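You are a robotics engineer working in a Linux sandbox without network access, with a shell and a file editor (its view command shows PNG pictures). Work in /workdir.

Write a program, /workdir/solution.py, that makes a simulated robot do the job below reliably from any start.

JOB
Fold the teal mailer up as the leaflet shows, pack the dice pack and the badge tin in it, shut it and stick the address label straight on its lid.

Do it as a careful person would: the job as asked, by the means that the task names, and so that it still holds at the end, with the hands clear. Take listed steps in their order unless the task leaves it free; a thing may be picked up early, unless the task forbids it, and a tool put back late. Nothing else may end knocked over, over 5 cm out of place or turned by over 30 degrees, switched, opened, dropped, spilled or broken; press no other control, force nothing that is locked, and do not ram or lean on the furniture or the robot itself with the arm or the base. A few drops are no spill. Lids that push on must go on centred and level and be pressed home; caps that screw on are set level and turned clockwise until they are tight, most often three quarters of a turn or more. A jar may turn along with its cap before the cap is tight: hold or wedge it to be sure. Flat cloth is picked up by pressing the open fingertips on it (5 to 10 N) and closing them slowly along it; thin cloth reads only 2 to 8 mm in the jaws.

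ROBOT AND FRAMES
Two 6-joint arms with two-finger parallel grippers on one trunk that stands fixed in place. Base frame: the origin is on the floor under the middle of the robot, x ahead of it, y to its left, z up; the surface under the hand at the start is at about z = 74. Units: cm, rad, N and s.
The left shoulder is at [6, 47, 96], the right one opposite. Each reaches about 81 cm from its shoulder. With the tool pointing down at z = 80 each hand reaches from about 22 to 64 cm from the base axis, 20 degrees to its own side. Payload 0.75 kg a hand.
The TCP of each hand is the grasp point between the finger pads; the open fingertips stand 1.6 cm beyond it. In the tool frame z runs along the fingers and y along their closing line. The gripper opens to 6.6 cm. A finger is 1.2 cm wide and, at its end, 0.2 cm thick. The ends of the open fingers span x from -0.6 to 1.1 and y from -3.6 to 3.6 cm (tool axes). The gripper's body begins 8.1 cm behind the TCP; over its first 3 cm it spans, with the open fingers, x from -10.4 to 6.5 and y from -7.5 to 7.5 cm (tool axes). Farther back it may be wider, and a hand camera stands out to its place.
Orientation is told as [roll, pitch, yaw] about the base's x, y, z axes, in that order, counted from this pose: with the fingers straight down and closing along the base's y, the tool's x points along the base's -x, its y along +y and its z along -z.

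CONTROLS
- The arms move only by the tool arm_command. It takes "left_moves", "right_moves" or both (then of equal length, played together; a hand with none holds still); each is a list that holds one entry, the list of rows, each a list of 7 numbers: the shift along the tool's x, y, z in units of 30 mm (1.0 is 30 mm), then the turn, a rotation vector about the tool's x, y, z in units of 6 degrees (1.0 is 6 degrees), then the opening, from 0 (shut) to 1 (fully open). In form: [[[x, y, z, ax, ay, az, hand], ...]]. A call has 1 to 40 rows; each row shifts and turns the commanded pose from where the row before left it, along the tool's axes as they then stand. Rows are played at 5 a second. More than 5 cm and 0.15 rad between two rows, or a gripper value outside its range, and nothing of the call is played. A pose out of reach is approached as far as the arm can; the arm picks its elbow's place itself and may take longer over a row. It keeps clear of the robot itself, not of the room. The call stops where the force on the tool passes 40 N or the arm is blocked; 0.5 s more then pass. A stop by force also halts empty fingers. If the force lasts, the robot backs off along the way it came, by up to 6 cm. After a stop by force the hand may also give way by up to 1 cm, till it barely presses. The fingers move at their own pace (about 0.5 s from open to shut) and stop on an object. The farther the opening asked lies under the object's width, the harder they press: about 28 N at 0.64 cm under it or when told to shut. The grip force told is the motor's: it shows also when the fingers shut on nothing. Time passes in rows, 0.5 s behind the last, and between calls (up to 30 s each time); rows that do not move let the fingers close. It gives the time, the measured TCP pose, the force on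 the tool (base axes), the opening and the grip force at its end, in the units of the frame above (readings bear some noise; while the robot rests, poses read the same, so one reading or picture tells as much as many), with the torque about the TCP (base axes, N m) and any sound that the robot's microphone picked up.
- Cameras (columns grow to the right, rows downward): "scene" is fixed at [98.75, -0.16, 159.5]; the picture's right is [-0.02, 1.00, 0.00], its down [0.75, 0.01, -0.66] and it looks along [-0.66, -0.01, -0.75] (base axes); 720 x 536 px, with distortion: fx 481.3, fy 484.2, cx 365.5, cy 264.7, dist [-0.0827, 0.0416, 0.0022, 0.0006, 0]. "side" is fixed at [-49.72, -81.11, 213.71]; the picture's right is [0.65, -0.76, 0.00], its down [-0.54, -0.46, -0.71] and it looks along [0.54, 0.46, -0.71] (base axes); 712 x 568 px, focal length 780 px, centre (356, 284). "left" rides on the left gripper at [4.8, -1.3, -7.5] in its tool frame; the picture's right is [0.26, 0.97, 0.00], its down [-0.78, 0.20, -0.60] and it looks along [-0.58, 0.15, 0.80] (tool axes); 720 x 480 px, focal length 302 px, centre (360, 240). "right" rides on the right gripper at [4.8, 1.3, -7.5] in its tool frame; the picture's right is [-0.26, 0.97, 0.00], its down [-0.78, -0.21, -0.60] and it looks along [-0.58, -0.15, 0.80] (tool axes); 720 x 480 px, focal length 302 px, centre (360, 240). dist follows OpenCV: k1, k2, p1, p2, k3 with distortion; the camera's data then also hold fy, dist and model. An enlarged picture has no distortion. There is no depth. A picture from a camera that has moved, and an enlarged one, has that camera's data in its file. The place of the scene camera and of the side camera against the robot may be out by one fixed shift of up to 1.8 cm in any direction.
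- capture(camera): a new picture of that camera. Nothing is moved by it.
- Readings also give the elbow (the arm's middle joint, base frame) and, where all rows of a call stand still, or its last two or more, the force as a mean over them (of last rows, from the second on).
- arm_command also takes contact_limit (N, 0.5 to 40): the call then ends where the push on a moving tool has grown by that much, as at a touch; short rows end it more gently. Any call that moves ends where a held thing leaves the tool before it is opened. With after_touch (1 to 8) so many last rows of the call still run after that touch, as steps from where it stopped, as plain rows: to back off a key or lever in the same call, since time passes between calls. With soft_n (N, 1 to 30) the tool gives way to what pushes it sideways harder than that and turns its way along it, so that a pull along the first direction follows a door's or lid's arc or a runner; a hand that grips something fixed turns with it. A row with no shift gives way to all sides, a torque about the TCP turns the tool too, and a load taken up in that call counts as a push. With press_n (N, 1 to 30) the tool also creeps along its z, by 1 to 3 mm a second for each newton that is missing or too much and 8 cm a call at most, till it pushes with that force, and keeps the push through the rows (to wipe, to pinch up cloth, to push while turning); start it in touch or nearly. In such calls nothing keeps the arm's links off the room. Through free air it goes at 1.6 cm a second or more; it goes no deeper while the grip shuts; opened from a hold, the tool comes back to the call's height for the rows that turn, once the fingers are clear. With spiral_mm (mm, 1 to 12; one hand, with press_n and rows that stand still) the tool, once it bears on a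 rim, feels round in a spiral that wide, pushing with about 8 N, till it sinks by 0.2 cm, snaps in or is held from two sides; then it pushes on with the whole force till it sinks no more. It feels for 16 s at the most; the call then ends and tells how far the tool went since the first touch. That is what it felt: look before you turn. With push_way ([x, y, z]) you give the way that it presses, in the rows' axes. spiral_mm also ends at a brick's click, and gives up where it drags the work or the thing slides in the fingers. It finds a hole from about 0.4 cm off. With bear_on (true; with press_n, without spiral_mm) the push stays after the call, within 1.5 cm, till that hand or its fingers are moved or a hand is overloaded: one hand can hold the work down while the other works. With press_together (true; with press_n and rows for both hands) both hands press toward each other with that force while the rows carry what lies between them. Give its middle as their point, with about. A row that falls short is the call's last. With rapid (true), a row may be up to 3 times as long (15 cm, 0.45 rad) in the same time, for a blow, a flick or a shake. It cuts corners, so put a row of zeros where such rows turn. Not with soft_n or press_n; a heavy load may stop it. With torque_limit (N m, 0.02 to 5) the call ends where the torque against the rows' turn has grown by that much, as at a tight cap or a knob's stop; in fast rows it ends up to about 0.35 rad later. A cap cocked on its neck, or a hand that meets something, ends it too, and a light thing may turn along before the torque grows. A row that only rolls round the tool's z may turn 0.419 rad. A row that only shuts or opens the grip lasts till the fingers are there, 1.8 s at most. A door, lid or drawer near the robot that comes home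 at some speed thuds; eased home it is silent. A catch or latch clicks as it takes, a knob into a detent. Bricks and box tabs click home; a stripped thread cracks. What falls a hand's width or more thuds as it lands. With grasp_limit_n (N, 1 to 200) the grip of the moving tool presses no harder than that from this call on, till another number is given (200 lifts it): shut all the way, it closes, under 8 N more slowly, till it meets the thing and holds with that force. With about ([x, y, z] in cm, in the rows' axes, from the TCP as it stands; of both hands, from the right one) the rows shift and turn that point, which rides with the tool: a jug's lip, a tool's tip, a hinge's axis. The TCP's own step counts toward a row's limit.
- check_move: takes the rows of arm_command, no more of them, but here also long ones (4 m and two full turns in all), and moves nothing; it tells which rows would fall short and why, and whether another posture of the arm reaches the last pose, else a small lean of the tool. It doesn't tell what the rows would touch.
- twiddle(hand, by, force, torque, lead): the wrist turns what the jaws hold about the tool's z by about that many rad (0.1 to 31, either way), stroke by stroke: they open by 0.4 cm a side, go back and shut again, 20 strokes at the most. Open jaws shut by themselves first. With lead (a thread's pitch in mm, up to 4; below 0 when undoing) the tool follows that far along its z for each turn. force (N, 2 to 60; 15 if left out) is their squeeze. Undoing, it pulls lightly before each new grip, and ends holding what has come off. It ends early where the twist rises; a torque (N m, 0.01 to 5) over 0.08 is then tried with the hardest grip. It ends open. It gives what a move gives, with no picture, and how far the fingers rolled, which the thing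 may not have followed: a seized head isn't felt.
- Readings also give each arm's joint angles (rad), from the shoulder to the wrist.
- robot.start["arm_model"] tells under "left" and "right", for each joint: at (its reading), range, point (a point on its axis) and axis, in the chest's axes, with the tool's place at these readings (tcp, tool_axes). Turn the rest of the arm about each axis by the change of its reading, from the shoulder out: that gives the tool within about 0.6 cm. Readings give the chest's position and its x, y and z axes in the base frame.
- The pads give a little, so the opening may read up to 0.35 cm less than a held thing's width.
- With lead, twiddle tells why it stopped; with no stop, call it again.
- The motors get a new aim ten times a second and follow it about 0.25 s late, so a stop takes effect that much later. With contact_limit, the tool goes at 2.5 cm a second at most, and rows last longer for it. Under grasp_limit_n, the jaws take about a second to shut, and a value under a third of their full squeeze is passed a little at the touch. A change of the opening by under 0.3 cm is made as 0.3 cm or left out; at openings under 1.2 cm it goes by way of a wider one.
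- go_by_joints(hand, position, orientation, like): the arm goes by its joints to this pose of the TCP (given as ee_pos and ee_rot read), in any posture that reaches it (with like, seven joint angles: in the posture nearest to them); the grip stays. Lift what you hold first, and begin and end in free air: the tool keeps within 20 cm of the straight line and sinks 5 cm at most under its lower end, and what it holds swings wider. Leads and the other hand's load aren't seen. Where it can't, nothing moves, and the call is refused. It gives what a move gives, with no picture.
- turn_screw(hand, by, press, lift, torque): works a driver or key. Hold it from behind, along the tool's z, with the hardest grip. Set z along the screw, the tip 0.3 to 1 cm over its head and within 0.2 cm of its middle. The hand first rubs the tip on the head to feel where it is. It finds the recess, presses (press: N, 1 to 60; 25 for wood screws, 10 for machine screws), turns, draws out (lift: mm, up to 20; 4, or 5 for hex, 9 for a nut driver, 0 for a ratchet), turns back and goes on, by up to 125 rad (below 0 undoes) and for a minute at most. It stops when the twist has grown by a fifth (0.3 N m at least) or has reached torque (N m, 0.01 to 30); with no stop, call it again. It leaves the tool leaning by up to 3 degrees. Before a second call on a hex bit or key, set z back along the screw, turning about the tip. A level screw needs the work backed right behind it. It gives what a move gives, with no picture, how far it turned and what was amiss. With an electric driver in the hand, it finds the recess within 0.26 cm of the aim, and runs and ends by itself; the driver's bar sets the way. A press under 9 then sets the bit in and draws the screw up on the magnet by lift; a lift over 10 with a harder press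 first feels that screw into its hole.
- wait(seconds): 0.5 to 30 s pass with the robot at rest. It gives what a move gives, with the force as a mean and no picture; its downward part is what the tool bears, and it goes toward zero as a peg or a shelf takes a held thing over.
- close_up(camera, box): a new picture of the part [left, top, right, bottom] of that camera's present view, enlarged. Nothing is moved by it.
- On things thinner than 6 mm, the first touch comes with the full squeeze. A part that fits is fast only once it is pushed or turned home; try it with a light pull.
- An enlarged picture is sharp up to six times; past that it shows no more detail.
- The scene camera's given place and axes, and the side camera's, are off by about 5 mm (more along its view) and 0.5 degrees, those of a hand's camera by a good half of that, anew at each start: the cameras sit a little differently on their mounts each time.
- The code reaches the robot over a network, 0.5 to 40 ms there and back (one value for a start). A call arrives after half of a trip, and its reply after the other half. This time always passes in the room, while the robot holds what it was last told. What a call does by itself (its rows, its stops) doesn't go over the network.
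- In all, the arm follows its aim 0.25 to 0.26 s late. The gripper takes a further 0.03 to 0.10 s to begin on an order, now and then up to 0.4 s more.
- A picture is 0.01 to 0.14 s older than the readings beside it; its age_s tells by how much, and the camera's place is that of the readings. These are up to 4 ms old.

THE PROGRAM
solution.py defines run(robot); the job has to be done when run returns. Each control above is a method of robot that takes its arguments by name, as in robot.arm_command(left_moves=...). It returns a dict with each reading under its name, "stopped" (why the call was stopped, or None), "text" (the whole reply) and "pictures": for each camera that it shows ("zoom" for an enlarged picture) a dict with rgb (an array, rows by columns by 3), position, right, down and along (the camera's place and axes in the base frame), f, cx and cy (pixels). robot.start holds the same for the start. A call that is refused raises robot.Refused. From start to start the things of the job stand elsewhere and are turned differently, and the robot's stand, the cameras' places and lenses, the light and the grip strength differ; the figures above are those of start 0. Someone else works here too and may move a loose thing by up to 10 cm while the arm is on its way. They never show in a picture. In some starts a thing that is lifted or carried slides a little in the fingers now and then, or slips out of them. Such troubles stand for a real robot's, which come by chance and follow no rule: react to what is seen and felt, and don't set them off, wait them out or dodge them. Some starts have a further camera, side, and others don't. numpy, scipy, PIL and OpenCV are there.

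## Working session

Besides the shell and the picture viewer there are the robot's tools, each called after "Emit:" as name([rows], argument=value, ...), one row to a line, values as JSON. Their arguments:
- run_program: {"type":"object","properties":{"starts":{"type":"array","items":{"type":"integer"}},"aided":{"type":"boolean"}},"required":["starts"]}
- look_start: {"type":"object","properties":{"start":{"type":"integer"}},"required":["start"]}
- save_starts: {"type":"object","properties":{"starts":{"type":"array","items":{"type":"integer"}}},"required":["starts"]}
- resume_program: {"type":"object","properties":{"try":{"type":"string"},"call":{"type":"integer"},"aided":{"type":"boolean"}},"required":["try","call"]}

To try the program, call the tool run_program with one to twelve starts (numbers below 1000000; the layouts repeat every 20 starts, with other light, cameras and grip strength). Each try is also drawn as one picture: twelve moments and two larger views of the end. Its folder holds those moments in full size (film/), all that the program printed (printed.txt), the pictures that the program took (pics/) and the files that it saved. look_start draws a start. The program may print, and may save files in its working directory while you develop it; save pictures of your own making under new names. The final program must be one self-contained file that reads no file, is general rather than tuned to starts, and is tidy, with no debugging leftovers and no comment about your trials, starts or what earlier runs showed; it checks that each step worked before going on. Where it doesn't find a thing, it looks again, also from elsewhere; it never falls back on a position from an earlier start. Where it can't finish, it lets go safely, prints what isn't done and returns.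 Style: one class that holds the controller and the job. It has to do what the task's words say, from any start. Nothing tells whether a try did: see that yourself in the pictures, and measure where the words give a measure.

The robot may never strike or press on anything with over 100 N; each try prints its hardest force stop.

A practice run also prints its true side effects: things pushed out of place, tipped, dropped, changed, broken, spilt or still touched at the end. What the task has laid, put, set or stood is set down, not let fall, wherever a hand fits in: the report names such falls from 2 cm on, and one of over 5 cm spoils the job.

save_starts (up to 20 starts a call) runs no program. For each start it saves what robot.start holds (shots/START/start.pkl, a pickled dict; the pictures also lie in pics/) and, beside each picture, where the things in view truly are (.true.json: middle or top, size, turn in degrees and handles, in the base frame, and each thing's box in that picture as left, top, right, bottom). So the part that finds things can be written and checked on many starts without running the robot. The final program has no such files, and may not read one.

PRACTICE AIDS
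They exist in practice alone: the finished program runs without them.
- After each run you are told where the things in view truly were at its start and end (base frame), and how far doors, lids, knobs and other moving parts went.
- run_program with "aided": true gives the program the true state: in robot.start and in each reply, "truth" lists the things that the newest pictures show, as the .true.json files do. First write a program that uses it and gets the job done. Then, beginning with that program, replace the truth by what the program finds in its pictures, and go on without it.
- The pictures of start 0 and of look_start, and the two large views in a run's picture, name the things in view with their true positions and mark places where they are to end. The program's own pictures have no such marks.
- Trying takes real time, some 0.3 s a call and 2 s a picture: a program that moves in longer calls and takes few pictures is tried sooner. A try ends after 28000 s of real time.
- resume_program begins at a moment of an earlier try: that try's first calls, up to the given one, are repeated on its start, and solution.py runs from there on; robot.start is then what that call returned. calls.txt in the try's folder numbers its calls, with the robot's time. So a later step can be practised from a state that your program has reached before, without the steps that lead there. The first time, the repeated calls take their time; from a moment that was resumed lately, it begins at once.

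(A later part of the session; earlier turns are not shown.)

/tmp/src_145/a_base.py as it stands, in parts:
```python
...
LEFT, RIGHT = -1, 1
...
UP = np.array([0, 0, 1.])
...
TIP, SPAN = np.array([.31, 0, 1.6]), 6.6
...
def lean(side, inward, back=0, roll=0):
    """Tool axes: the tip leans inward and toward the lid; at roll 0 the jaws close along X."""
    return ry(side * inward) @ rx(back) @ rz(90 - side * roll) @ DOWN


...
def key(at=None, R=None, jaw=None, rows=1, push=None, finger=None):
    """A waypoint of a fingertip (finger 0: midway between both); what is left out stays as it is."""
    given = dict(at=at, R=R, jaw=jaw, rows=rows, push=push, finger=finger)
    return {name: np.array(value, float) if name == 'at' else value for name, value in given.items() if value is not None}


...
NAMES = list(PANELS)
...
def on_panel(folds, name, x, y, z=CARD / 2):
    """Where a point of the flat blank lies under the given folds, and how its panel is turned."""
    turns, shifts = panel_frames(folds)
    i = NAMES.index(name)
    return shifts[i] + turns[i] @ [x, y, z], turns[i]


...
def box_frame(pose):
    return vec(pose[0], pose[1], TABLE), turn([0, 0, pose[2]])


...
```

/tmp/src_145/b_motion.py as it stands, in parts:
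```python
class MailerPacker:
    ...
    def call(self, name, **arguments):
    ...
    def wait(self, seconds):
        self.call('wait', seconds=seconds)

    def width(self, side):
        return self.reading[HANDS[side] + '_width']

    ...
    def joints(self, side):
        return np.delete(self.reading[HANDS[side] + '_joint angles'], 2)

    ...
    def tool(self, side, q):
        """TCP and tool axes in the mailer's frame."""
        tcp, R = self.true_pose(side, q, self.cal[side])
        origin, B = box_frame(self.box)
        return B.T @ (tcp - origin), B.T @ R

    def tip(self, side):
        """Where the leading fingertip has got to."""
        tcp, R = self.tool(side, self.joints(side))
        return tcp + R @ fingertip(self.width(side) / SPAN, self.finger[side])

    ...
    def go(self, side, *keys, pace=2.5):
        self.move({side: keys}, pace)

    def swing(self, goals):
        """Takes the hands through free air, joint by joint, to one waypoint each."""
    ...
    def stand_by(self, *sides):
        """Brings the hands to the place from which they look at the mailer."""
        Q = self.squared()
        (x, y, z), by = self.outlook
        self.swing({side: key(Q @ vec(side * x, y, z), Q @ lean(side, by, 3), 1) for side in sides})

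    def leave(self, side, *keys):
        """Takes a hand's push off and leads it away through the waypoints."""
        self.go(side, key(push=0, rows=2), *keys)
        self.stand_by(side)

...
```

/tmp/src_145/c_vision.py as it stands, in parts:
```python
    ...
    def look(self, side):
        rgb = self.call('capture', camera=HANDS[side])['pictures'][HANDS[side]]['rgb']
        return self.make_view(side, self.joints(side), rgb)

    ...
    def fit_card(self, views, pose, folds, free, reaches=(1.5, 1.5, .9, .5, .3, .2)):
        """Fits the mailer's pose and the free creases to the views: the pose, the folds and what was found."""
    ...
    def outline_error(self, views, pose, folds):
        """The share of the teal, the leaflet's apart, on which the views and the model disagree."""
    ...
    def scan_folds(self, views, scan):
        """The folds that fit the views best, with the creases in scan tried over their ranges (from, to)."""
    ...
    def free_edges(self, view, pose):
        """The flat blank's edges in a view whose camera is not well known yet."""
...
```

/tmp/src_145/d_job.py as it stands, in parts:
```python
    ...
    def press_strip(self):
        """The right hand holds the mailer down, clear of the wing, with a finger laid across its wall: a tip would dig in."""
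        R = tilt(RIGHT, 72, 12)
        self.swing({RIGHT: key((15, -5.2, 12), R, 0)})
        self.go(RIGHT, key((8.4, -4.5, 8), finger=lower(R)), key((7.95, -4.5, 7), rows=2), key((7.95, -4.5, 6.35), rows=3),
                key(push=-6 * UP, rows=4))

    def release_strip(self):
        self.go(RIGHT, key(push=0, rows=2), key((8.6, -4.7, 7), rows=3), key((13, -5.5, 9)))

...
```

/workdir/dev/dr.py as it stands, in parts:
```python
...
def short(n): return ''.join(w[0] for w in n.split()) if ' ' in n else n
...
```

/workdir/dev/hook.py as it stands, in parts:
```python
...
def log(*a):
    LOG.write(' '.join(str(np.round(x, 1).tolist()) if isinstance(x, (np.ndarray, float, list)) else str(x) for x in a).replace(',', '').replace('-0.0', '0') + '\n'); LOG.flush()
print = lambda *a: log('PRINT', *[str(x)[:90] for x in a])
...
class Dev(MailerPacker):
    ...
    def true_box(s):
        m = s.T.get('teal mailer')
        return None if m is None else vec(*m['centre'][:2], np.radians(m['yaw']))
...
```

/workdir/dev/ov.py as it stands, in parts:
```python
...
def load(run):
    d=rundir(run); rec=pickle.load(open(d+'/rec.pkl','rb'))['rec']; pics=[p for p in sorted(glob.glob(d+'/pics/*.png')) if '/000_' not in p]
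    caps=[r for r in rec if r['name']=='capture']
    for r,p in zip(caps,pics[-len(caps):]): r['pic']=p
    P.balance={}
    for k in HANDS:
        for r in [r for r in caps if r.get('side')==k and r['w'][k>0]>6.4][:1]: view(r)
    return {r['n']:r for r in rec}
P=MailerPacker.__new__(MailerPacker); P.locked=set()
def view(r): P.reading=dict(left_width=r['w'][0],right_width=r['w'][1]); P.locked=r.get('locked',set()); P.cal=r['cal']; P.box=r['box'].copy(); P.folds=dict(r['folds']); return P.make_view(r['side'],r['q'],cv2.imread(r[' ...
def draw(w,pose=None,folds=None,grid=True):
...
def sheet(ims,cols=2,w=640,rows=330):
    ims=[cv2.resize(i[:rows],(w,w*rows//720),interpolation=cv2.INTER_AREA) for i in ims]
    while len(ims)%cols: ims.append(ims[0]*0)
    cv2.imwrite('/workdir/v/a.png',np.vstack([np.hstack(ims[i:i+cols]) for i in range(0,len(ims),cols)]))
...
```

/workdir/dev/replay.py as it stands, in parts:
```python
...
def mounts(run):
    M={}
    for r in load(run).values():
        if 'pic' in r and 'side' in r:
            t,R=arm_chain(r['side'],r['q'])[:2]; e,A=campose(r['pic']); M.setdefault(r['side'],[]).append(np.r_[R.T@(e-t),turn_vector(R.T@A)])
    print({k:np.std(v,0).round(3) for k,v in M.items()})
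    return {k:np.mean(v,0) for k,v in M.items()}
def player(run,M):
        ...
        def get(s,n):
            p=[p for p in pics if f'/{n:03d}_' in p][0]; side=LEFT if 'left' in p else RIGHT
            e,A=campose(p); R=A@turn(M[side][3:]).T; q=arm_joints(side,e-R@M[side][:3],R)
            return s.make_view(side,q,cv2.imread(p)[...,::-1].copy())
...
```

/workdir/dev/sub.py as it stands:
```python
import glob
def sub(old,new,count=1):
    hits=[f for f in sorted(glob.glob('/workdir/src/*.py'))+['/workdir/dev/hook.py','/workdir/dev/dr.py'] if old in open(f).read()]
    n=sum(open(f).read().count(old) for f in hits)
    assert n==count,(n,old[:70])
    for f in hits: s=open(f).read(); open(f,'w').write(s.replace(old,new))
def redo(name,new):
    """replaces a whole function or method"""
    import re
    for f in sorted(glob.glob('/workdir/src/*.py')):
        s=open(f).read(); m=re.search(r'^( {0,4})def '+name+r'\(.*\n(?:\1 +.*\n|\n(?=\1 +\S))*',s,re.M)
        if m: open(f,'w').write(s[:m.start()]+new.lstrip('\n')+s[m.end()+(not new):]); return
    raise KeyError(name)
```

```bash
cd /workdir && cut -c1-150 runs/146_start226/log.txt | head -70
```

```text
5 _i [0.0 0.1 1.2] 461 91 19 | fw 90/0 bw 90/0 tf 50/44 lfe 90/90 lbe 90/90 llw 104/100 low 90/90 lwt 90/93 liw 90/87 rfe 90/90 rbe 90/90 rlw 99/100 r
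== 13 shutting the lid @5 t=977 cpu=1
9 L [-5.1 -3.0 24.5] [-0.2 0.0 0.2] 6.59 [-3 10 -2] 
11 L [-2.4 -2.1 22.5] [0 0.1 0.1] 6.59 [-5 12 -2] 
13 L [-2.5 1.6 23.2] [-0.1 0.1 0.1] 6.59 [-10 14 -5] 
15 L [-2.4 2.3 22.4] [0.1 0 0.1] 6.59 [1 -2 4] 
17 L [-2.3 1.5 19.2] [0.2 -0.4 0.3] 6.59 [0 0 7] tf=66 l=-2 
19 L [-2.3 0.8 17.2] [0.2 -0.3 -0.1] 6.59 [-14 14 -1] tf=88 
21 L [-2.2 0.6 15.9] [0.3 -0.4 0.1] 6.01 [-14 13 -1] tf=102 
23 L [-2.2 1.0 14.9] [0.3 -0.3 -0.1] 5.04 [-15 14 0] tf=114 
25 L [-2.3 1.0 14.8] [0.2 -0.2 -0.1] 5.04 [-15 14 1] 
27 L [-2.2 1.8 13.9] [0.3 -0.4 0.6] 3.34 [15 -15 4] tf=116 l=15 
29 L [-2.2 0.7 13.3] [0.3 -0.4 0.6] 3.34 [10 -13 4] l=23 
31 L [-2.1 -0.2 12.6] [0.4 -0.5 0.5] 3.32 [6 -11 4] l=32 
33 L [-2.1 -1.0 11.8] [0.4 -0.5 0.5] 3.30 [4 -10 2] l=40 
35 L [-2.1 -1.8 10.7] [0.4 -0.6 0.3] 3.28 [2 -12 2] l=48 
37 L [-2.1 -2.2 9.6] [0.4 -0.5 0.2] 3.17 [-3 -1 8] l=59 
39 L [-2.1 -2.5 8.6] [0.4 -0.3 0.1] 3.17 [-3 -3 6] l=66 
41 L [-2.1 -2.7 8.3] [0.4 -0.1 0.2] 3.17 [-1 -3 7] 
43 L [-2.2 -1.5 9.3] [0.3 0.2 0.6] 3.23 [2 -4 0] tf=108 
45 STOP row 4 (left hand): the held thing left the tool; the commanded p shut_lid<next_step<shut
48 L [-2.3 -1.7 9.0] [0.2 0.3 0.7] 3.04 [1 -3 5] tf=104 l=70 
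50 L [-2.3 -2.0 8.3] [0.2 0.1 0.3] 3.04 [-4 7 4] rlw=103 tf=101 l=76 
52 R [8.4 -4.7 6.8] [0 0 0.0] 0.00 [5 6 -11] rlw=100 
54 R [13.0 -5.3 9.2] [0 0.2 0.2] 0.00 [4 3 -11] 
56 L [-2.3 -2.2 7.5] [0.2 0.1 0.2] 3.00 [-6 10 3] tf=97 l=81 
58 L [-2.4 -2.4 6.8] [0.1 -0.1 0.1] 3.00 [-7 8 4] tf=94 l=86 
60 L [-2.5 -2.4 6.2] [0.0 -0.1 0] 2.98 [-7 8 3] tf=89 l=91 
62 L [-2.5 -2.4 6.1] [0.0 -0.1 0.0] 2.96 [-7 10 6] 
64 L [-2.4 -2.4 6.1] [0.1 -0.1 0.2] 2.94 [-9 9 8] 
71 leave [0.0 0 0.8] 415 90 8 | fw 90/89 bw 90/91 l 85/92 tf 88/88
PRINT The mailer is folded packed shut and labelled.
END 77 t 1065.0
```

```bash
cd /workdir && PEEK=shut_lid,100,right X=x226 dev/mk 13 13
```

```text
(no output)
```

Emit:
resume_program(try="145_start226", call=353, aided=true)

```text
start 226: the program ran to its end; ended at 1049 s after 33 calls; force stops 0; side effects: none; picture: runs/147_start226/film.png
truly, at the start (base frame, cm): teal mailer middle [32.2, -1.2, 74.1], turned -113.0 degrees; dice pack middle [42.4, 33.5, 74.9], turned 9.0 degrees; teal mailer inside top [32.5, -1.3, 74.3], turned -113.0 degrees; badge tin middle [57.3, 32.7, 74.8], turned -35.0 degrees; address label middle [37.5, -49.5, 81.5], turned -79.0 degrees; teal mailer left front ear middle [29.1, 12.5, 74.1], turned to -0.0 degrees (shut 90.0, open 0.0); teal mailer left wall top middle [38.4, 13.1, 74.1], turned to 0.0 degrees (shut 90.0, open 0.0); teal mailer left outer wall middle [37.0, 10.1, 74.1], turned to -0.0 degrees (shut 90.0, open 0.0); teal mailer left inner wall middle [39.6, 16.1, 74.1], turned to 0.0 degrees (shut 90.0, open 0.0); teal mailer right back ear middle [35.2, -14.9, 74.1], turned to 0.0 degrees (shut 90.0, open 0.0); teal mailer right outer wall middle [27.3, -12.5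, 74.1], turned to -0.0 degrees (shut 90.0, open 0.0); teal mailer right wall top middle [26.0, -15.5, 74.1], turned to 0.0 degrees (shut 90.0, open 0.0); teal mailer right inner wall middle [24.7, -18.4, 74.1], turned to 0.0 degrees (shut 90.0, open 0.0); teal mailer right lid wing middle [43.3, -17.3, 74.1], turned to 0.0 degrees (shut 90.0, open 0.0); teal mailer back wall middle [39.8, -4.5, 74.1], turned to -0.0 degrees (shut 90.0, open 0.0); teal mailer front wall middle [24.5, 2.1, 74.1], turned to 0.0 degrees (shut 90.0, open 0.0)
truly, at the end (base frame, cm): teal mailer middle [36.8, 2.3, 74.1], turned -90.0 degrees; dice pack middle [36.1, 5.8, 75.2], turned -1.0 degrees; teal mailer inside top [37.2, 2.3, 74.3], turned -90.0 degrees; address label middle [37.5, -49.5, 81.5], turned -79.0 degrees; teal mailer left wall top middle [36.9, 11.3, 80.0], turned to 92.4 degrees (shut 90.0, open 0.0); teal mailer left outer wall middle [36.9, 11.6, 77.1], turned to 89.5 degrees (shut 90.0, open 0.0); teal mailer right wall top middle [36.7, -6.8, 80.0], turned to 93.5 degrees (shut 90.0, open 0.0); teal mailer left lid wing middle [36.9, 10.1, 77.7], turned to 99.9 degrees (shut 90.0, open 0.0); teal mailer right outer wall middle [36.7, -7.1, 77.1], turned to 89.5 degrees (shut 90.0, open 0.0); teal mailer right inner wall middle [36.7, -6.4, 77.1], turned to 85.8 degrees (shut 90.0, open 0.0); teal mailer right lid wing middle [36.8, -5.6, 77.7], turned to 99.6 degrees (shut 90.0, open 0.0); teal mailer lid middle [36.8, 2.3, 79.8], turned to 91.5 degrees (shut 90.0, open 0.0); label feeder middle [42.2, -48.6, 77.7], turned -79.0 degrees; teal mailer front wall middle [31.3, 2.3, 77.1], turned to 89.3 degrees (shut 90.0, open 0.0); teal mailer tuck flap middle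 [31.7, 2.3, 77.0], turned to 88.1 degrees (shut 90.0, open 0.0); teal mailer back wall middle [42.1, 2.2, 77.1], turned to 91.0 degrees (shut 90.0, open 0.0)
truly, parts that move: teal mailer left front ear turns from 90 (shut) to 0 (open) degrees: -0 at the start, -0 to -0 on the way, -0 at the end; teal mailer left wall top turns from 90 (shut) to 0 (open) degrees: 0 at the start, 0 to 92.7 on the way, 92.4 at the end; teal mailer left outer wall turns from 90 (shut) to 0 (open) degrees: -0 at the start, -0 to 89.5 on the way, 89.5 at the end; teal mailer left inner wall turns from 90 (shut) to 0 (open) degrees: 0 at the start, 0 to 86.9 on the way, 86.9 at the end; teal mailer right back ear turns from 90 (shut) to 0 (open) degrees: 0 at the start, 0 to 89.5 on the way, 89.5 at the end; teal mailer right outer wall turns from 90 (shut) to 0 (open) degrees: -0 at the start, -0 to 90.4 on the way, 89.5 at the end; teal mailer right wall top turns from 90 (shut) to 0 (open) degrees: 0 at the start, 0 to 93.6 on the way, 93.5 at the end; teal mailer right inner wall turns from 90 (shut) to 0 (open) degrees: 0 at the start, 0 to 85.8 on the way, 85.8 at the end
```

```bash
cd /workdir && cut -c1-150 runs/147_start226/log.txt | head -70
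```

```text
5 _i [-0.1 0.1 1.3] 454 90 24 | fw 90/0 bw 90/0 tf 50/44 lfe 90/0 lbe 90/90 llw 106/100 low 90/90 lwt 90/93 liw 90/87 rfe 90/0 rbe 90/90 rlw 98/100 ro
== 13 shutting the lid @5 t=977 cpu=1
9 L [-2.5 1.3 14.8] [0.0 0.0 -0.1] 4.98 [2 -3 6] tf=114 l=-0 rfe=90 
11 L [-2.2 -2.6 8.3] [0.3 0.0 0.2] 3.19 [-2 -3 6] l=68 
13 STOP row 10 (left hand): the held thing left the tool; the commanded  shut_lid<next_step<shut
16 L [-2.4 -1.9 8.2] [0.1 0.2 0.3] 3.15 [-4 9 3] rlw=104 tf=101 l=76 
18 R [12.8 -5.3 9.1] [-0.2 0.2 0.1] 0.00 [4 4 -10] rlw=100 
20 L [-2.4 -2.2 6.1] [0.1 0.1 0.1] 3.04 [-6 8 10] tf=88 l=91 
27 leave [0 0.0 0.2] 468 94 12 | fw 90/89 bw 91/91 l 84/92 tf 86/88 rfe 90/90
PRINT The mailer is folded packed shut and labelled.
END 33 t 1048.7
```

```bash
cd /workdir && ls -la runs/145_start226 | head -20; sed -n 352,362p runs/145_start226/calls.txt; python3 - <<'E'
import pickle,numpy as np
s=pickle.load(open('/tmp/s226_399.pkl','rb')); print(s['box'],s['folds'])
E
cat runs/145_start226/pics/399_left.json
```

```text
total 1548
drwxr-xr-x   4 agent agent    4096 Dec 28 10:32 .
drwxr-xr-x 293 agent agent   12288 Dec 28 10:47 ..
-rw-r--r--   1 agent agent   11733 Jan  1  1970 calls.txt
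drwxr-xr-x   2 agent agent    4096 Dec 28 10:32 film
-rw-r--r--   1 agent agent 1443570 Jan  1  1970 film.png
drwxr-xr-x   2 agent agent   12288 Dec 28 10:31 pics
-rw-r--r--   1 agent agent     143 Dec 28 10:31 printed.txt
-rw-r--r--   1 agent agent   86455 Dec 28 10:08 solution.py
352 967.6 s capture
353 967.7 s capture
354 975.2 s arm_command
355 978.3 s arm_command
356 985.3 s arm_command
357 992.4 s arm_command
358 999.4 s arm_command
359 1002.9 s arm_command
360 1004.8 s arm_command
361 1009.0 s arm_command
362 1015.5 s wait
[36.83180617  2.158765   -1.57181171] {'front': np.float64(90.0), 'back': np.float64(90.55129298849408), 'lid': np.float64(-0.22825532491341316), 'tuck': np.float64(50.0), 'left front ear': 90, 'left back ear': 90, 'left wing': np.float64(102.82167988245168), 'left outer wall': 90, 'left wall top': 90, 'left inner wall': 90, 'right front ear': 90, 'right back ear': 90, 'right wing': np.float64(101.28605817265881), 'right outer wall': 90, 'right wall top': 90, 'right inner wall': 90}
{"position": [27.8, 27.76, 101.68], "right": [-0.2371, 0.513, -0.825], "down": [0.7484, 0.638, 0.1817], "along": [0.6195, -0.5743, -0.5351], "f": 302.1, "cx": 360.0, "cy": 240.0, "age_s": 0.103}
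```

```bash
cd /workdir && python3 - <<'E'
import base64
b=base64.b64encode(open('/tmp/s226_399.pkl','rb').read()).decode()
open('dev/xsee.py','w').write(f'''
def run(robot):
    s=Dev(robot); s.__dict__.update(pickle.loads(base64.b64decode({b!r}))); s.finger={{LEFT:1,RIGHT:0}}
    for cam in ('left','right','scene'): s.call('capture',camera=cam)
    log({{short(k) if k in NAMES else k:round(v) for k,v in s.TF.items()}}, s.true_box()*[1,1,57.3])
    for f in (-1,1):
        s.finger[LEFT]=f; log(f, s.tip(LEFT), s.width(LEFT))
    log(s.tip(RIGHT), s.reading['left_ft_force'], s.joints(LEFT)*57.3, s.tool(LEFT,s.joints(LEFT))[1])
''')
E
X=xsee dev/mk 13 13
```

```text
(no output)
```

Emit:
resume_program(try="145_start226", call=357, aided=true)

```text
start 226: the program ran to its end; ended at 993 s after 3 calls; force stops 0; side effects: mailer right roll is still touched; picture: runs/148_start226/film.png
truly, at the start (base frame, cm): teal mailer middle [32.2, -1.2, 74.1], turned -113.0 degrees; dice pack middle [42.4, 33.5, 74.9], turned 9.0 degrees; teal mailer inside top [32.5, -1.3, 74.3], turned -113.0 degrees; badge tin middle [57.3, 32.7, 74.8], turned -35.0 degrees; address label middle [37.5, -49.5, 81.5], turned -79.0 degrees; teal mailer left front ear middle [29.1, 12.5, 74.1], turned to -0.0 degrees (shut 90.0, open 0.0); teal mailer left wall top middle [38.4, 13.1, 74.1], turned to 0.0 degrees (shut 90.0, open 0.0); teal mailer left outer wall middle [37.0, 10.1, 74.1], turned to -0.0 degrees (shut 90.0, open 0.0); teal mailer left inner wall middle [39.6, 16.1, 74.1], turned to 0.0 degrees (shut 90.0, open 0.0); teal mailer right back ear middle [35.2, -14.9, 74.1], turned to 0.0 degrees (shut 90.0, open 0.0); teal mailer right outer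 wall middle [27.3, -12.5, 74.1], turned to -0.0 degrees (shut 90.0, open 0.0); teal mailer right wall top middle [26.0, -15.5, 74.1], turned to 0.0 degrees (shut 90.0, open 0.0); teal mailer right inner wall middle [24.7, -18.4, 74.1], turned to 0.0 degrees (shut 90.0, open 0.0); teal mailer right lid wing middle [43.3, -17.3, 74.1], turned to 0.0 degrees (shut 90.0, open 0.0); teal mailer back wall middle [39.8, -4.5, 74.1], turned to -0.0 degrees (shut 90.0, open 0.0); teal mailer front wall middle [24.5, 2.1, 74.1], turned to 0.0 degrees (shut 90.0, open 0.0)
truly, at the end (base frame, cm): teal mailer middle [36.8, 2.2, 74.1], turned -91.0 degrees; dice pack middle [36.1, 5.7, 75.2], turned -1.0 degrees; teal mailer inside top [37.2, 2.2, 74.3], turned -91.0 degrees; badge tin middle [36.2, -0.6, 75.1], turned 6.0 degrees; address label middle [37.5, -49.5, 81.5], turned -79.0 degrees; teal mailer tuck flap middle [40.5, 2.1, 92.4], turned to 45.0 degrees (shut 90.0, open 0.0); teal mailer right front ear middle [33.7, -6.8, 77.0], turned to 90.0 degrees (shut 90.0, open 0.0); teal mailer right wall top middle [36.7, -6.7, 80.0], turned to 93.6 degrees (shut 90.0, open 0.0); teal mailer lid middle [42.3, 2.1, 85.3], turned to 0.1 degrees (shut 90.0, open 0.0); teal mailer right outer wall middle [36.7, -7.1, 77.1], turned to 90.4 degrees (shut 90.0, open 0.0); teal mailer right inner wall middle [36.7, -6.4, 77.1], turned to 85.7 degrees (shut 90.0, open 0.0); teal mailer left lid wing middle [40.2, 10.0, 85.4], turned to 100.0 degrees (shut 90.0, open 0.0); teal mailer right lid wing middle [40.1, -5.7, 85.4], turned to 99.6 degrees (shut 90.0, open 0.0); teal mailer front wall middle [31.4, 2.2, 77.1], turned to 89.6 degrees (shut 90.0, open 0.0); teal mailer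 left wall top middle [36.9, 11.2, 80.0], turned to 92.6 degrees (shut 90.0, open 0.0); teal mailer back wall middle [42.2, 2.1, 77.1], turned to 89.6 degrees (shut 90.0, open 0.0)
truly, parts that move: teal mailer left front ear turns from 90 (shut) to 0 (open) degrees: -0 at the start, -0 to -0 on the way, -0 at the end; teal mailer left wall top turns from 90 (shut) to 0 (open) degrees: 0 at the start, 0 to 92.7 on the way, 92.6 at the end; teal mailer left outer wall turns from 90 (shut) to 0 (open) degrees: -0 at the start, -0 to 89.5 on the way, 89.5 at the end; teal mailer left inner wall turns from 90 (shut) to 0 (open) degrees: 0 at the start, 0 to 86.7 on the way, 86.7 at the end; teal mailer right back ear turns from 90 (shut) to 0 (open) degrees: 0 at the start, 0 to 90 on the way, 90 at the end; teal mailer right outer wall turns from 90 (shut) to 0 (open) degrees: -0 at the start, -0 to 90.4 on the way, 90.4 at the end; teal mailer right wall top turns from 90 (shut) to 0 (open) degrees: 0 at the start, 0 to 93.6 on the way, 93.6 at the end; teal mailer right inner wall turns from 90 (shut) to 0 (open) degrees: 0 at the start, 0 to 85.7 on the way, 85.7 at the end
```

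```bash
cd /workdir && cut -c1-250 runs/148_start226/log.txt | head; ls runs/148_start226/pics | tail -8
```

```text
{'tf': 45 'rwt': 94 'l': 0 'row': 90 'riw': 86 'llw': 100 'rlw': 100 'fw': 90 'lwt': 93 'bw': 90 'lbe': 90 'rfe': 90} [36.8 2.2 -91.0]
-1 [-2.7 1.2 14.5] 5.0
1 [-2.6 6.3 13.5] 5.0
[8.1 -4.7 6.4] [-7.4 7.8 0.2] [47.0 46.7 49.3 11.4 86.8 -46.4] [[-1.0 0.0 0.1] [0.0 1.0 -0.2] [-0.1 -0.2 -1.0]]
407_left.json
407_left.png
408_right.json
408_right.png
409_scene.json
409_scene.png
```

```bash
cd /workdir && dev/m 148_start226 2 720 407 408 409; python3 - <<'E'
import cv2
a=cv2.imread('/workdir/v/a.png'); print(a.shape)
E
```

```text
(960, 1440, 3)
```

View /workdir/v/a.png

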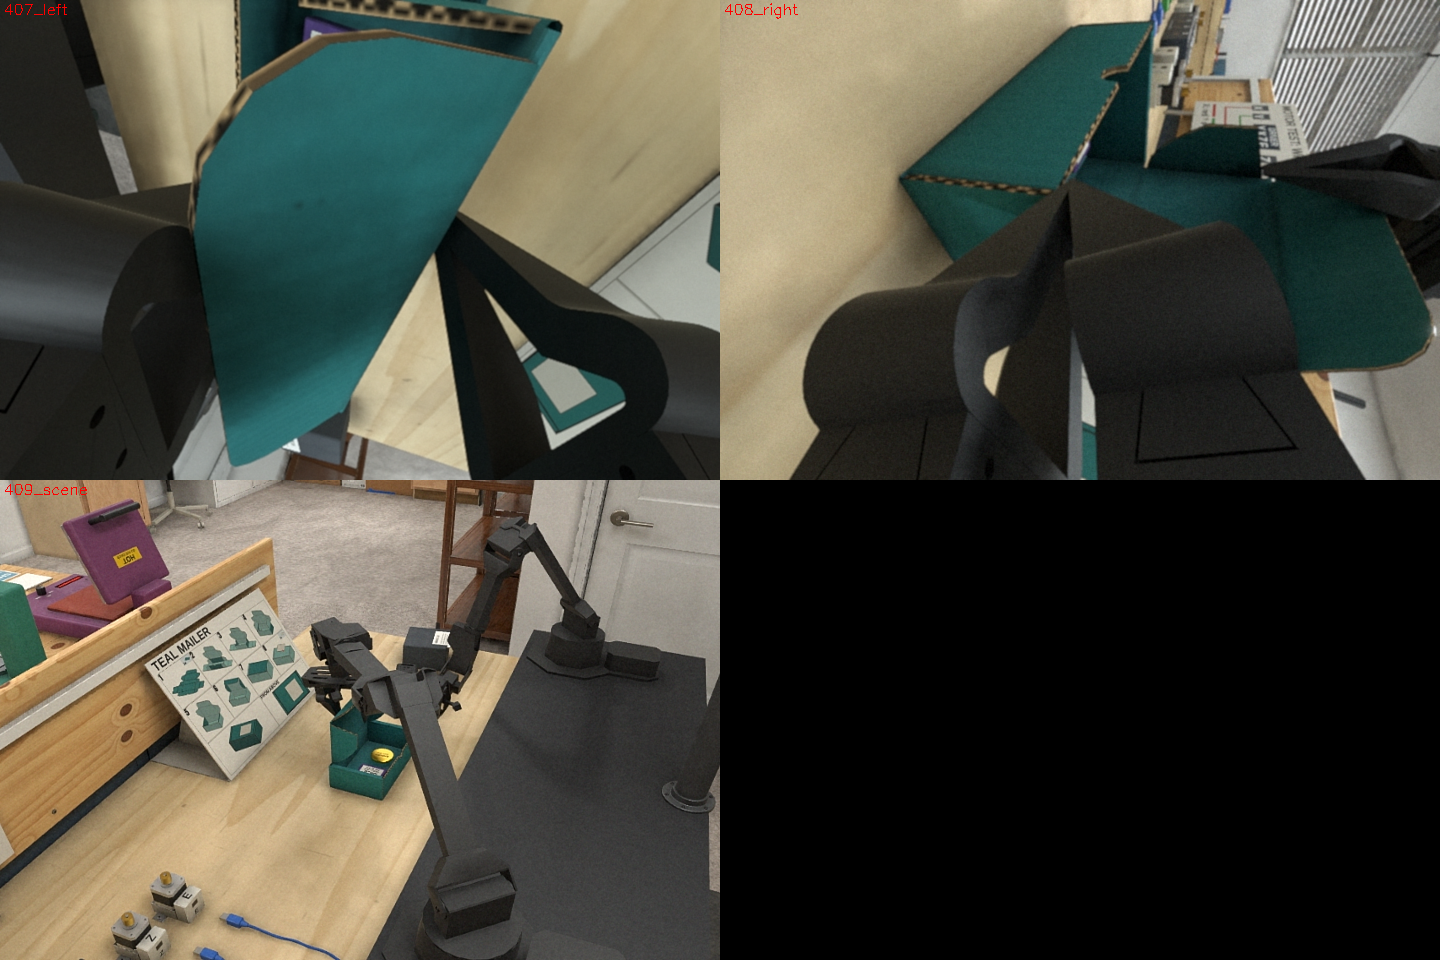

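```bash
cd /workdir && cat > /tmp/t3.py <<'E'
import sys,base64; sys.path.insert(0,'/workdir/dev')
from replay import *
M=mounts('138_start215'); o=player('148_start226',M)
o.__dict__.update(pickle.load(open('/tmp/s226_399.pkl','rb'))); o.reading['left_width']=5.0
v=o.get(407); f={**o.folds,'tuck':45,'lid':0,'back':89.6}
b,f2,found=o.fit_card([v],o.box,f,[],(1.5,1,.8,.5,.3,.2)); print((b-o.box)*[1,1,57.3],found.sum(),found.mean())
w=dict(v); e=o.free_edges(v,b)
P.__dict__.update(o.__dict__)
sheet([draw(v,o.box,f),draw(v,b,f)],2,720,480)
E
python3 /tmp/t3.py
python3 - <<'E'
import glob
for d in sorted(glob.glob('/workdir/runs/13[1567]_*')+glob.glob('/workdir/runs/145_*')):
    L=[l.split() for l in open(d+'/calls.txt')]
    n=sum(1 for a,b in zip(L,L[1:]) if b[3]=='wait' and 6.3<float(b[1])-float(a[1])<6.8)
    print(d.split('/')[-1].replace('start',''),n,end='; ')
E
```

```text
{-1: array([0.033, 0.038, 0.026, 0.001, 0.001, 0.001]), 1: array([0.034, 0.028, 0.015, 0.001, 0.002, 0.002])}
[ 0.17493898 -0.52450175  0.06570352] 36 0.5625
131_180 1; 131_181 1; 131_182 1; 131_183 1; 131_84 1; 131_85 1; 131_86 1; 131_87 1; 131_96 0; 131_97 1; 131_98 1; 131_99 1; 135_196 1; 135_197 1; 135_198 1; 135_199 1; 135_88 1; 135_89 1; 135_90 1; 135_91 1; 135_92 1; 135_93 1; 135_94 1; 135_95 1; 136_200 1; 136_201 1; 136_202 1; 136_203 1; 136_204 1; 136_205 1; 136_206 1; 136_207 1; 136_208 1; 136_209 1; 136_210 1; 136_211 1; 137_1057 1; 137_212 1; 137_213 1; 137_214 1; 137_215 0; 137_216 1; 137_217 1; 137_218 1; 137_219 0; 137_423 1; 137_631 1; 137_844 1; 145_220 1; 145_221 1; 145_222 1; 145_223 1; 145_224 1; 145_225 1; 145_226 4; 145_227 1; 145_228 1; 145_229 1; 145_230 1; 145_231 1; 
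```

View /workdir/v/a.png

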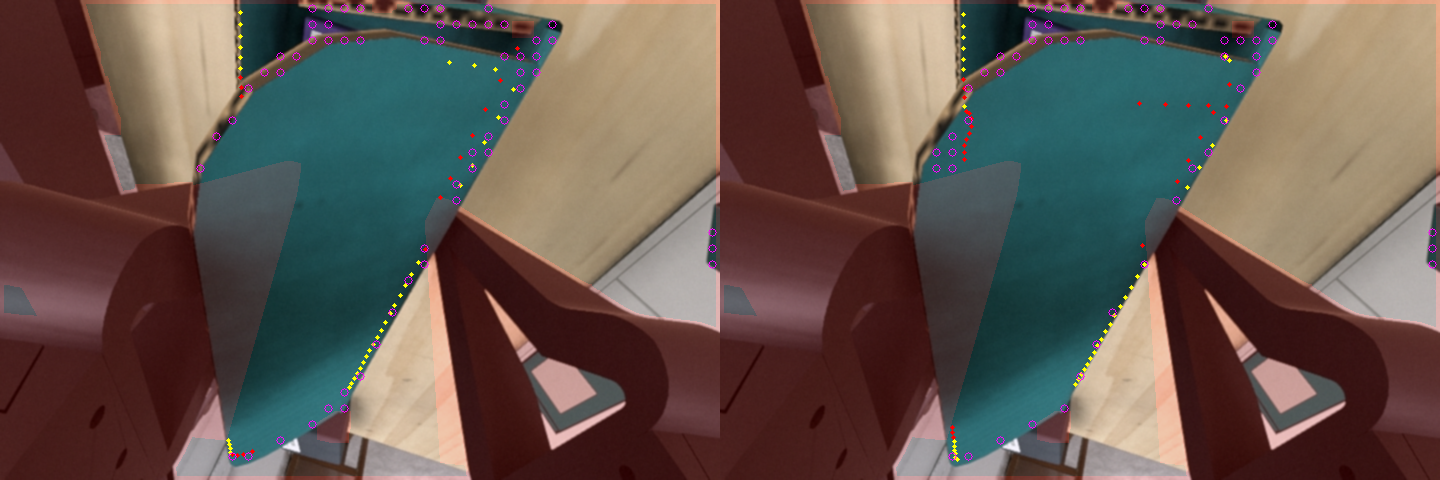

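```bash
cd /workdir && ls runs/146_start226/pics | grep png | tail -42 | head -12 | paste -sd' '; python3 - <<'E'
import sys; sys.path.insert(0,'dev')
from sub import *
redo('shut_lid','''
    def shut_lid(self, lever):
        """Two fingertips astride the tuck's crease curl it in, lead it behind the front wall and press the lid home."""
        def faces(lid, tuck, r):
            folds = {'back': 89, 'lid': lid + 1, 'tuck': tuck}
            return on_panel(folds, 'lid', -2.5, 21.73 - r, 0)[0], on_panel(folds, 'tuck', -2.5, 21.73 + r, 0)[0]

        def hand(back):
            return lean(LEFT, 6, back, -90)

        def astride(lid, tuck, r):
            on_lid, on_tuck = faces(lid, tuck, r)
            span = on_lid - on_tuck
            R = hand(np.degrees(np.arctan2(span[2], span[1])))
            return key((on_lid + on_tuck) / 2, R, np.linalg.norm(span) / SPAN, 3, 3 * R[:, 2], finger=0)

        def shove(lid, back, force):
            return key(faces(lid, 90, 2.6)[0], hand(back), None, 6, -force * UP, -near)

        near = -np.sign(hand(0)[1, 1])
        first = self.folds['lid'] + self.folds['back'] - 90
        curl = np.linspace((first + 1, min(self.folds['tuck'], 55), lever), (first + 9, 112, 3), 4)
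        above = faces(*curl[0])[1] + [0, .3, 4]
        self.press_strip()
        self.swing({LEFT: key(above + [-12, -7, 1], hand(45), 1)})
        self.go(LEFT, key(above + [0, -5, 1]), key(above, hand(first + 4), finger=near), key(rows=2))
        self.look(LEFT)
        self.go(LEFT, *[key(faces(*state)[1], hand(first - less), jaw, 4, -force * UP) for state, less, jaw, force in
                        zip(curl, (0, 3, 8, 12), (1, 1, .95, .75), (0, 2, 3, 3))], key(rows=2))
        self.look(LEFT)
        self.go(LEFT, *[astride(lid, 128, 3.2) for lid in np.linspace(first + 14, 62, 9)], astride(67, 122, 2.9), key(rows=2))
        self.go(LEFT, shove(73, 25, 1), shove(77, 16, 1))
        self.release_strip()
        self.go(LEFT, shove(85, 0, 2), shove(90, -8, 3), shove(92, -10, 6))
        self.wait(6)
        self.stand_by(RIGHT)
        self.leave(LEFT, key(faces(88, 90, 2.6)[0]), key((-4, -4, 14)))
        self.folds.update({'lid': 90, 'tuck': 90})
''')
E
X=x226 dev/mk 13 13
```

```text
401_right.png 405_left.png 406_right.png 411_right.png 413_right.png 415_right.png 417_right.png 419_right.png 421_right.png 423_right.png 425_right.png 427_right.png
```

Emit:
resume_program(try="145_start226", call=353, aided=true)

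```text
start 226: the program ran to its end; ended at 1050 s after 31 calls; force stops 0; side effects: none; picture: runs/149_start226/film.png
truly, at the start (base frame, cm): teal mailer middle [32.2, -1.2, 74.1], turned -113.0 degrees; dice pack middle [42.4, 33.5, 74.9], turned 9.0 degrees; teal mailer inside top [32.5, -1.3, 74.3], turned -113.0 degrees; badge tin middle [57.3, 32.7, 74.8], turned -35.0 degrees; address label middle [37.5, -49.5, 81.5], turned -79.0 degrees; teal mailer left front ear middle [29.1, 12.5, 74.1], turned to -0.0 degrees (shut 90.0, open 0.0); teal mailer left wall top middle [38.4, 13.1, 74.1], turned to 0.0 degrees (shut 90.0, open 0.0); teal mailer left outer wall middle [37.0, 10.1, 74.1], turned to -0.0 degrees (shut 90.0, open 0.0); teal mailer left inner wall middle [39.6, 16.1, 74.1], turned to 0.0 degrees (shut 90.0, open 0.0); teal mailer right back ear middle [35.2, -14.9, 74.1], turned to 0.0 degrees (shut 90.0, open 0.0); teal mailer right outer wall middle [27.3, -12.5, 74.1], turned to -0.0 degrees (shut 90.0, open 0.0); teal mailer right wall top middle [26.0, -15.5, 74.1], turned to 0.0 degrees (shut 90.0, open 0.0); teal mailer right inner wall middle [24.7, -18.4, 74.1], turned to 0.0 degrees (shut 90.0, open 0.0); teal mailer right lid wing middle [43.3, -17.3, 74.1], turned to 0.0 degrees (shut 90.0, open 0.0); teal mailer back wall middle [39.8, -4.5, 74.1], turned to -0.0 degrees (shut 90.0, open 0.0); teal mailer front wall middle [24.5, 2.1, 74.1], turned to 0.0 degrees (shut 90.0, open 0.0)
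truly, at the end (base frame, cm): teal mailer middle [36.8, 2.3, 74.1], turned -91.0 degrees; dice pack middle [36.1, 5.9, 75.2], turned -1.0 degrees; teal mailer inside top [37.2, 2.3, 74.3], turned -91.0 degrees; address label middle [37.5, -49.5, 81.5], turned -79.0 degrees; teal mailer left wall top middle [37.0, 11.3, 80.0], turned to 92.4 degrees (shut 90.0, open 0.0); teal mailer left outer wall middle [37.0, 11.7, 77.1], turned to 89.5 degrees (shut 90.0, open 0.0); teal mailer right wall top middle [36.7, -6.7, 80.0], turned to 93.6 degrees (shut 90.0, open 0.0); teal mailer left lid wing middle [37.0, 10.1, 77.7], turned to 99.9 degrees (shut 90.0, open 0.0); teal mailer right outer wall middle [36.7, -7.0, 77.1], turned to 89.5 degrees (shut 90.0, open 0.0); teal mailer right inner wall middle [36.7, -6.3, 77.1], turned to 85.7 degrees (shut 90.0, open 0.0); teal mailer right lid wing middle [36.8, -5.5, 77.7], turned to 99.6 degrees (shut 90.0, open 0.0); teal mailer lid middle [36.9, 2.3, 79.8], turned to 91.5 degrees (shut 90.0, open 0.0); teal mailer front wall middle [31.4, 2.4, 77.1], turned to 89.3 degrees (shut 90.0, open 0.0); label feeder middle [42.2, -48.6, 77.7], turned -79.0 degrees; teal mailer tuck flap middle [31.7, 2.4, 77.0], turned to 88.0 degrees (shut 90.0, open 0.0); teal mailer back wall middle [42.2, 2.2, 77.1], turned to 91.0 degrees (shut 90.0, open 0.0)
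truly, parts that move: teal mailer left front ear turns from 90 (shut) to 0 (open) degrees: -0 at the start, -0 to -0 on the way, -0 at the end; teal mailer left wall top turns from 90 (shut) to 0 (open) degrees: 0 at the start, 0 to 92.7 on the way, 92.4 at the end; teal mailer left outer wall turns from 90 (shut) to 0 (open) degrees: -0 at the start, -0 to 89.5 on the way, 89.5 at the end; teal mailer left inner wall turns from 90 (shut) to 0 (open) degrees: 0 at the start, 0 to 86.9 on the way, 86.9 at the end; teal mailer right back ear turns from 90 (shut) to 0 (open) degrees: 0 at the start, 0 to 89.5 on the way, 89.5 at the end; teal mailer right outer wall turns from 90 (shut) to 0 (open) degrees: -0 at the start, -0 to 90.4 on the way, 89.5 at the end; teal mailer right wall top turns from 90 (shut) to 0 (open) degrees: 0 at the start, 0 to 93.6 on the way, 93.6 at the end; teal mailer right inner wall turns from 90 (shut) to 0 (open) degrees: 0 at the start, 0 to 85.7 on the way, 85.7 at the end
```

```bash
cd /workdir && cut -c1-150 runs/149_start226/log.txt | head -70; cat > /tmp/t4.py <<'E'
import sys; sys.path.insert(0,'/workdir/dev')
from ov import *
R=load(sys.argv[1]); ims=[]
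for n,r in R.items():
    if 'pic' in r and 'shut_lid' in r['where']:
        w=view(r); f=dict(r['folds']); 
        if ims: f.update(tuck=112)
        b,f2,found=P.fit_card([w],r['box'],f,['lid','tuck'],(.8,.5,.3,.2)); print(n,(b-r['box'])*[1,1,57.3],f2['lid'],f2['tuck'],found.sum(),found.mean(),r['TF']['lid'],r['TF']['tuck'])
        ims+=[draw(w,r['box'],f),draw(w,b,f2)]
sheet(ims,2,720,480)
E
python3 /tmp/t4.py 149
```

```text
5 _i [0.0 0.1 1.0] 467 93 20 | fw 90/90 bw 90/0 tf 50/44 lfe 90/0 lbe 90/90 llw 103/100 low 90/90 lwt 90/93 liw 90/87 rfe 90/0 rbe 90/90 rlw 100/100 r
== 13 shutting the lid @5 t=977 cpu=1
14 STOP row 11 (left hand): the held thing left the tool; the commanded  shut_lid<next_step<shut
25 leave [0.1 0.1 0.5] 393 82 13 | bw 90/91 l 85/92 tf 87/88
PRINT The mailer is folded packed shut and labelled.
END 31 t 1050.3
10 [ 0.32302976 -0.26422918  0.13642226] 0.6163546654929218 44.80377972896174 82 0.9879518072289156 1.4 44.2
12 [ 0.20511568  0.14860434 -0.01950521] 2.3815808847572244 110.43453750819667 58 0.9508196721311475 4.5 113.0
```

View /workdir/v/a.png

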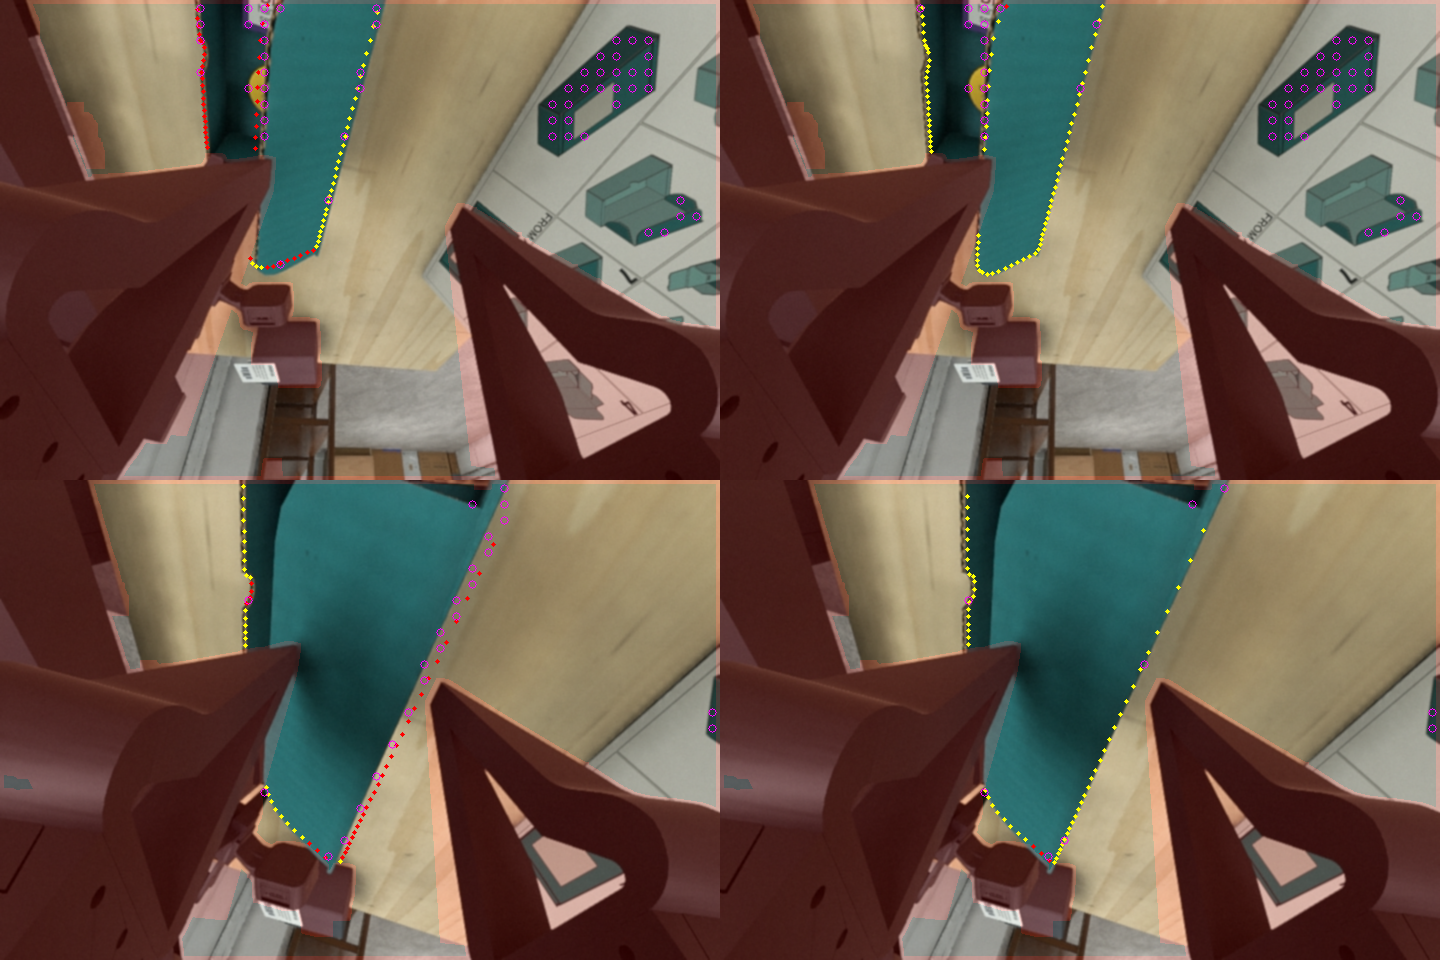

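```bash
cd /workdir && cat > /tmp/t5.py <<'E'
import sys; sys.path.insert(0,'/workdir/dev')
from replay import *
R=load('149'); rng=np.random.default_rng(0)
r=R[10]; w=view(r)
def spot(b,f):
    o,B=box_frame(b); return o+B@on_panel(f,'tuck',-2.5,25.7,0)[0]
for reaches in ((.8,.5,.3,.2),(1.2,.8,.5,.3,.2)):
  for i in range(10):
    b=r['box']+rng.normal(size=3)*[.5,.5,.02]; f={**r['folds'],'tuck':45+rng.normal()*7,'lid':rng.normal()*2}
    b2,f2,found=P.fit_card([w],b,f,['lid','tuck'],reaches); print(spot(b,f).round(1),spot(b2,f2).round(2),(b2*[1,1,57.3]).round(1),round(f2['lid']),round(f2['tuck']),found.sum(),found.mean().round(2))
scan={'tuck':(24,116),'lid':(-8,28)}
r=R[12]; w=view(r); t=time.time(); f=P.scan_folds([w],scan); print('ok',f['lid'],f['tuck'],time.time()-t,[round(P.outline_error([w],P.box,{**P.folds,'tuck':a,'lid':l}),2) for l,a in ((0,45),(5,112),(25,55))])
M=mounts('138_start215'); o=player('148_start226',M)
o.__dict__.update(pickle.load(open('/tmp/s226_399.pkl','rb'))); o.reading['left_width']=5.0
w=o.get(407); f=o.scan_folds([w],scan); print('fail',f['lid'],f['tuck'],[round(o.outline_error([w],o.box,{**o.folds,'tuck':a,'lid':l}),2) for l,a in ((0,45),(5,112),(25,55))])
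E
python3 /tmp/t5.py
```

```text
[39.7  4.7 93.4] [39.63  4.45 93.36] [ 37.2   1.9 -89.9] 1 45 82 0.99
[40.4  5.4 93.7] [39.63  4.46 93.37] [ 37.2   2.  -89.9] 1 45 82 0.99
[39.9  4.6 93.6] [39.63  4.46 93.36] [ 37.2   2.  -89.9] 1 45 82 0.99
[38.5  4.4 93.1] [39.63  4.45 93.36] [ 37.1   1.9 -89.9] 1 45 82 0.99
[38.9  5.4 93.2] [39.63  4.46 93.36] [ 37.2   2.  -89.9] 1 45 82 0.99
[39.6  4.3 93.5] [39.63  4.45 93.36] [ 37.2   1.9 -89.9] 1 45 82 0.99
[38.7  4.6 93.2] [39.63  4.45 93.36] [ 37.1   1.9 -89.9] 1 45 82 0.99
[38.7  4.4 92.9] [39.62  4.45 93.36] [ 37.2   1.9 -89.9] 1 45 82 0.99
[38.4  5.5 93.1] [39.54  5.43 93.27] [ 37.1   2.9 -89.9] 1 47 52 0.68
[38.   5.5 92.6] [39.08  4.85 92.69] [ 37.2   2.3 -89.9] 1 58 54 0.74
[40.   4.1 93.3] [39.62  4.45 93.36] [ 37.1   1.9 -89.9] 1 45 82 0.99
[40.4  5.  93.8] [39.63  4.46 93.37] [ 37.2   2.  -89.9] 1 45 82 0.99
[39.2  4.2 93.5] [39.63  4.45 93.36] [ 37.1   1.9 -89.8] 1 45 82 0.99
[40.   5.6 93.4] [39.63  4.46 93.36] [ 37.1   2.  -89.8] 1 45 82 0.99
[38.8  5.1 93.4] [39.63  4.46 93.37] [ 37.2   2.  -89.9] 1 45 82 0.99
[37.8  4.4 93.1] [38.1   3.23 92.66] [ 37.6   0.7 -83.9] 7 50 41 0.76
[40.6  4.4 93.8] [39.63  4.46 93.37] [ 37.2   2.  -89.9] 1 45 82 0.99
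[39.2  5.1 93.4] [39.63  4.46 93.37] [ 37.2   2.  -89.9] 1 45 82 0.99
[39.5  5.5 93.6] [39.63  4.46 93.37] [ 37.2   2.  -89.9] 1 45 82 0.99
[41.2  4.7 93.9] [39.63  4.46 93.37] [ 37.2   2.  -89.9] 1 45 82 0.99
ok 0.0 112.0 0.8509197235107422 [np.float64(0.21), np.float64(0.14), np.float64(0.6)]
{-1: array([0.033, 0.038, 0.026, 0.001, 0.001, 0.001]), 1: array([0.034, 0.028, 0.015, 0.001, 0.002, 0.002])}
fail -4.0 40.0 [np.float64(0.28), np.float64(0.48), np.float64(0.8)]
```

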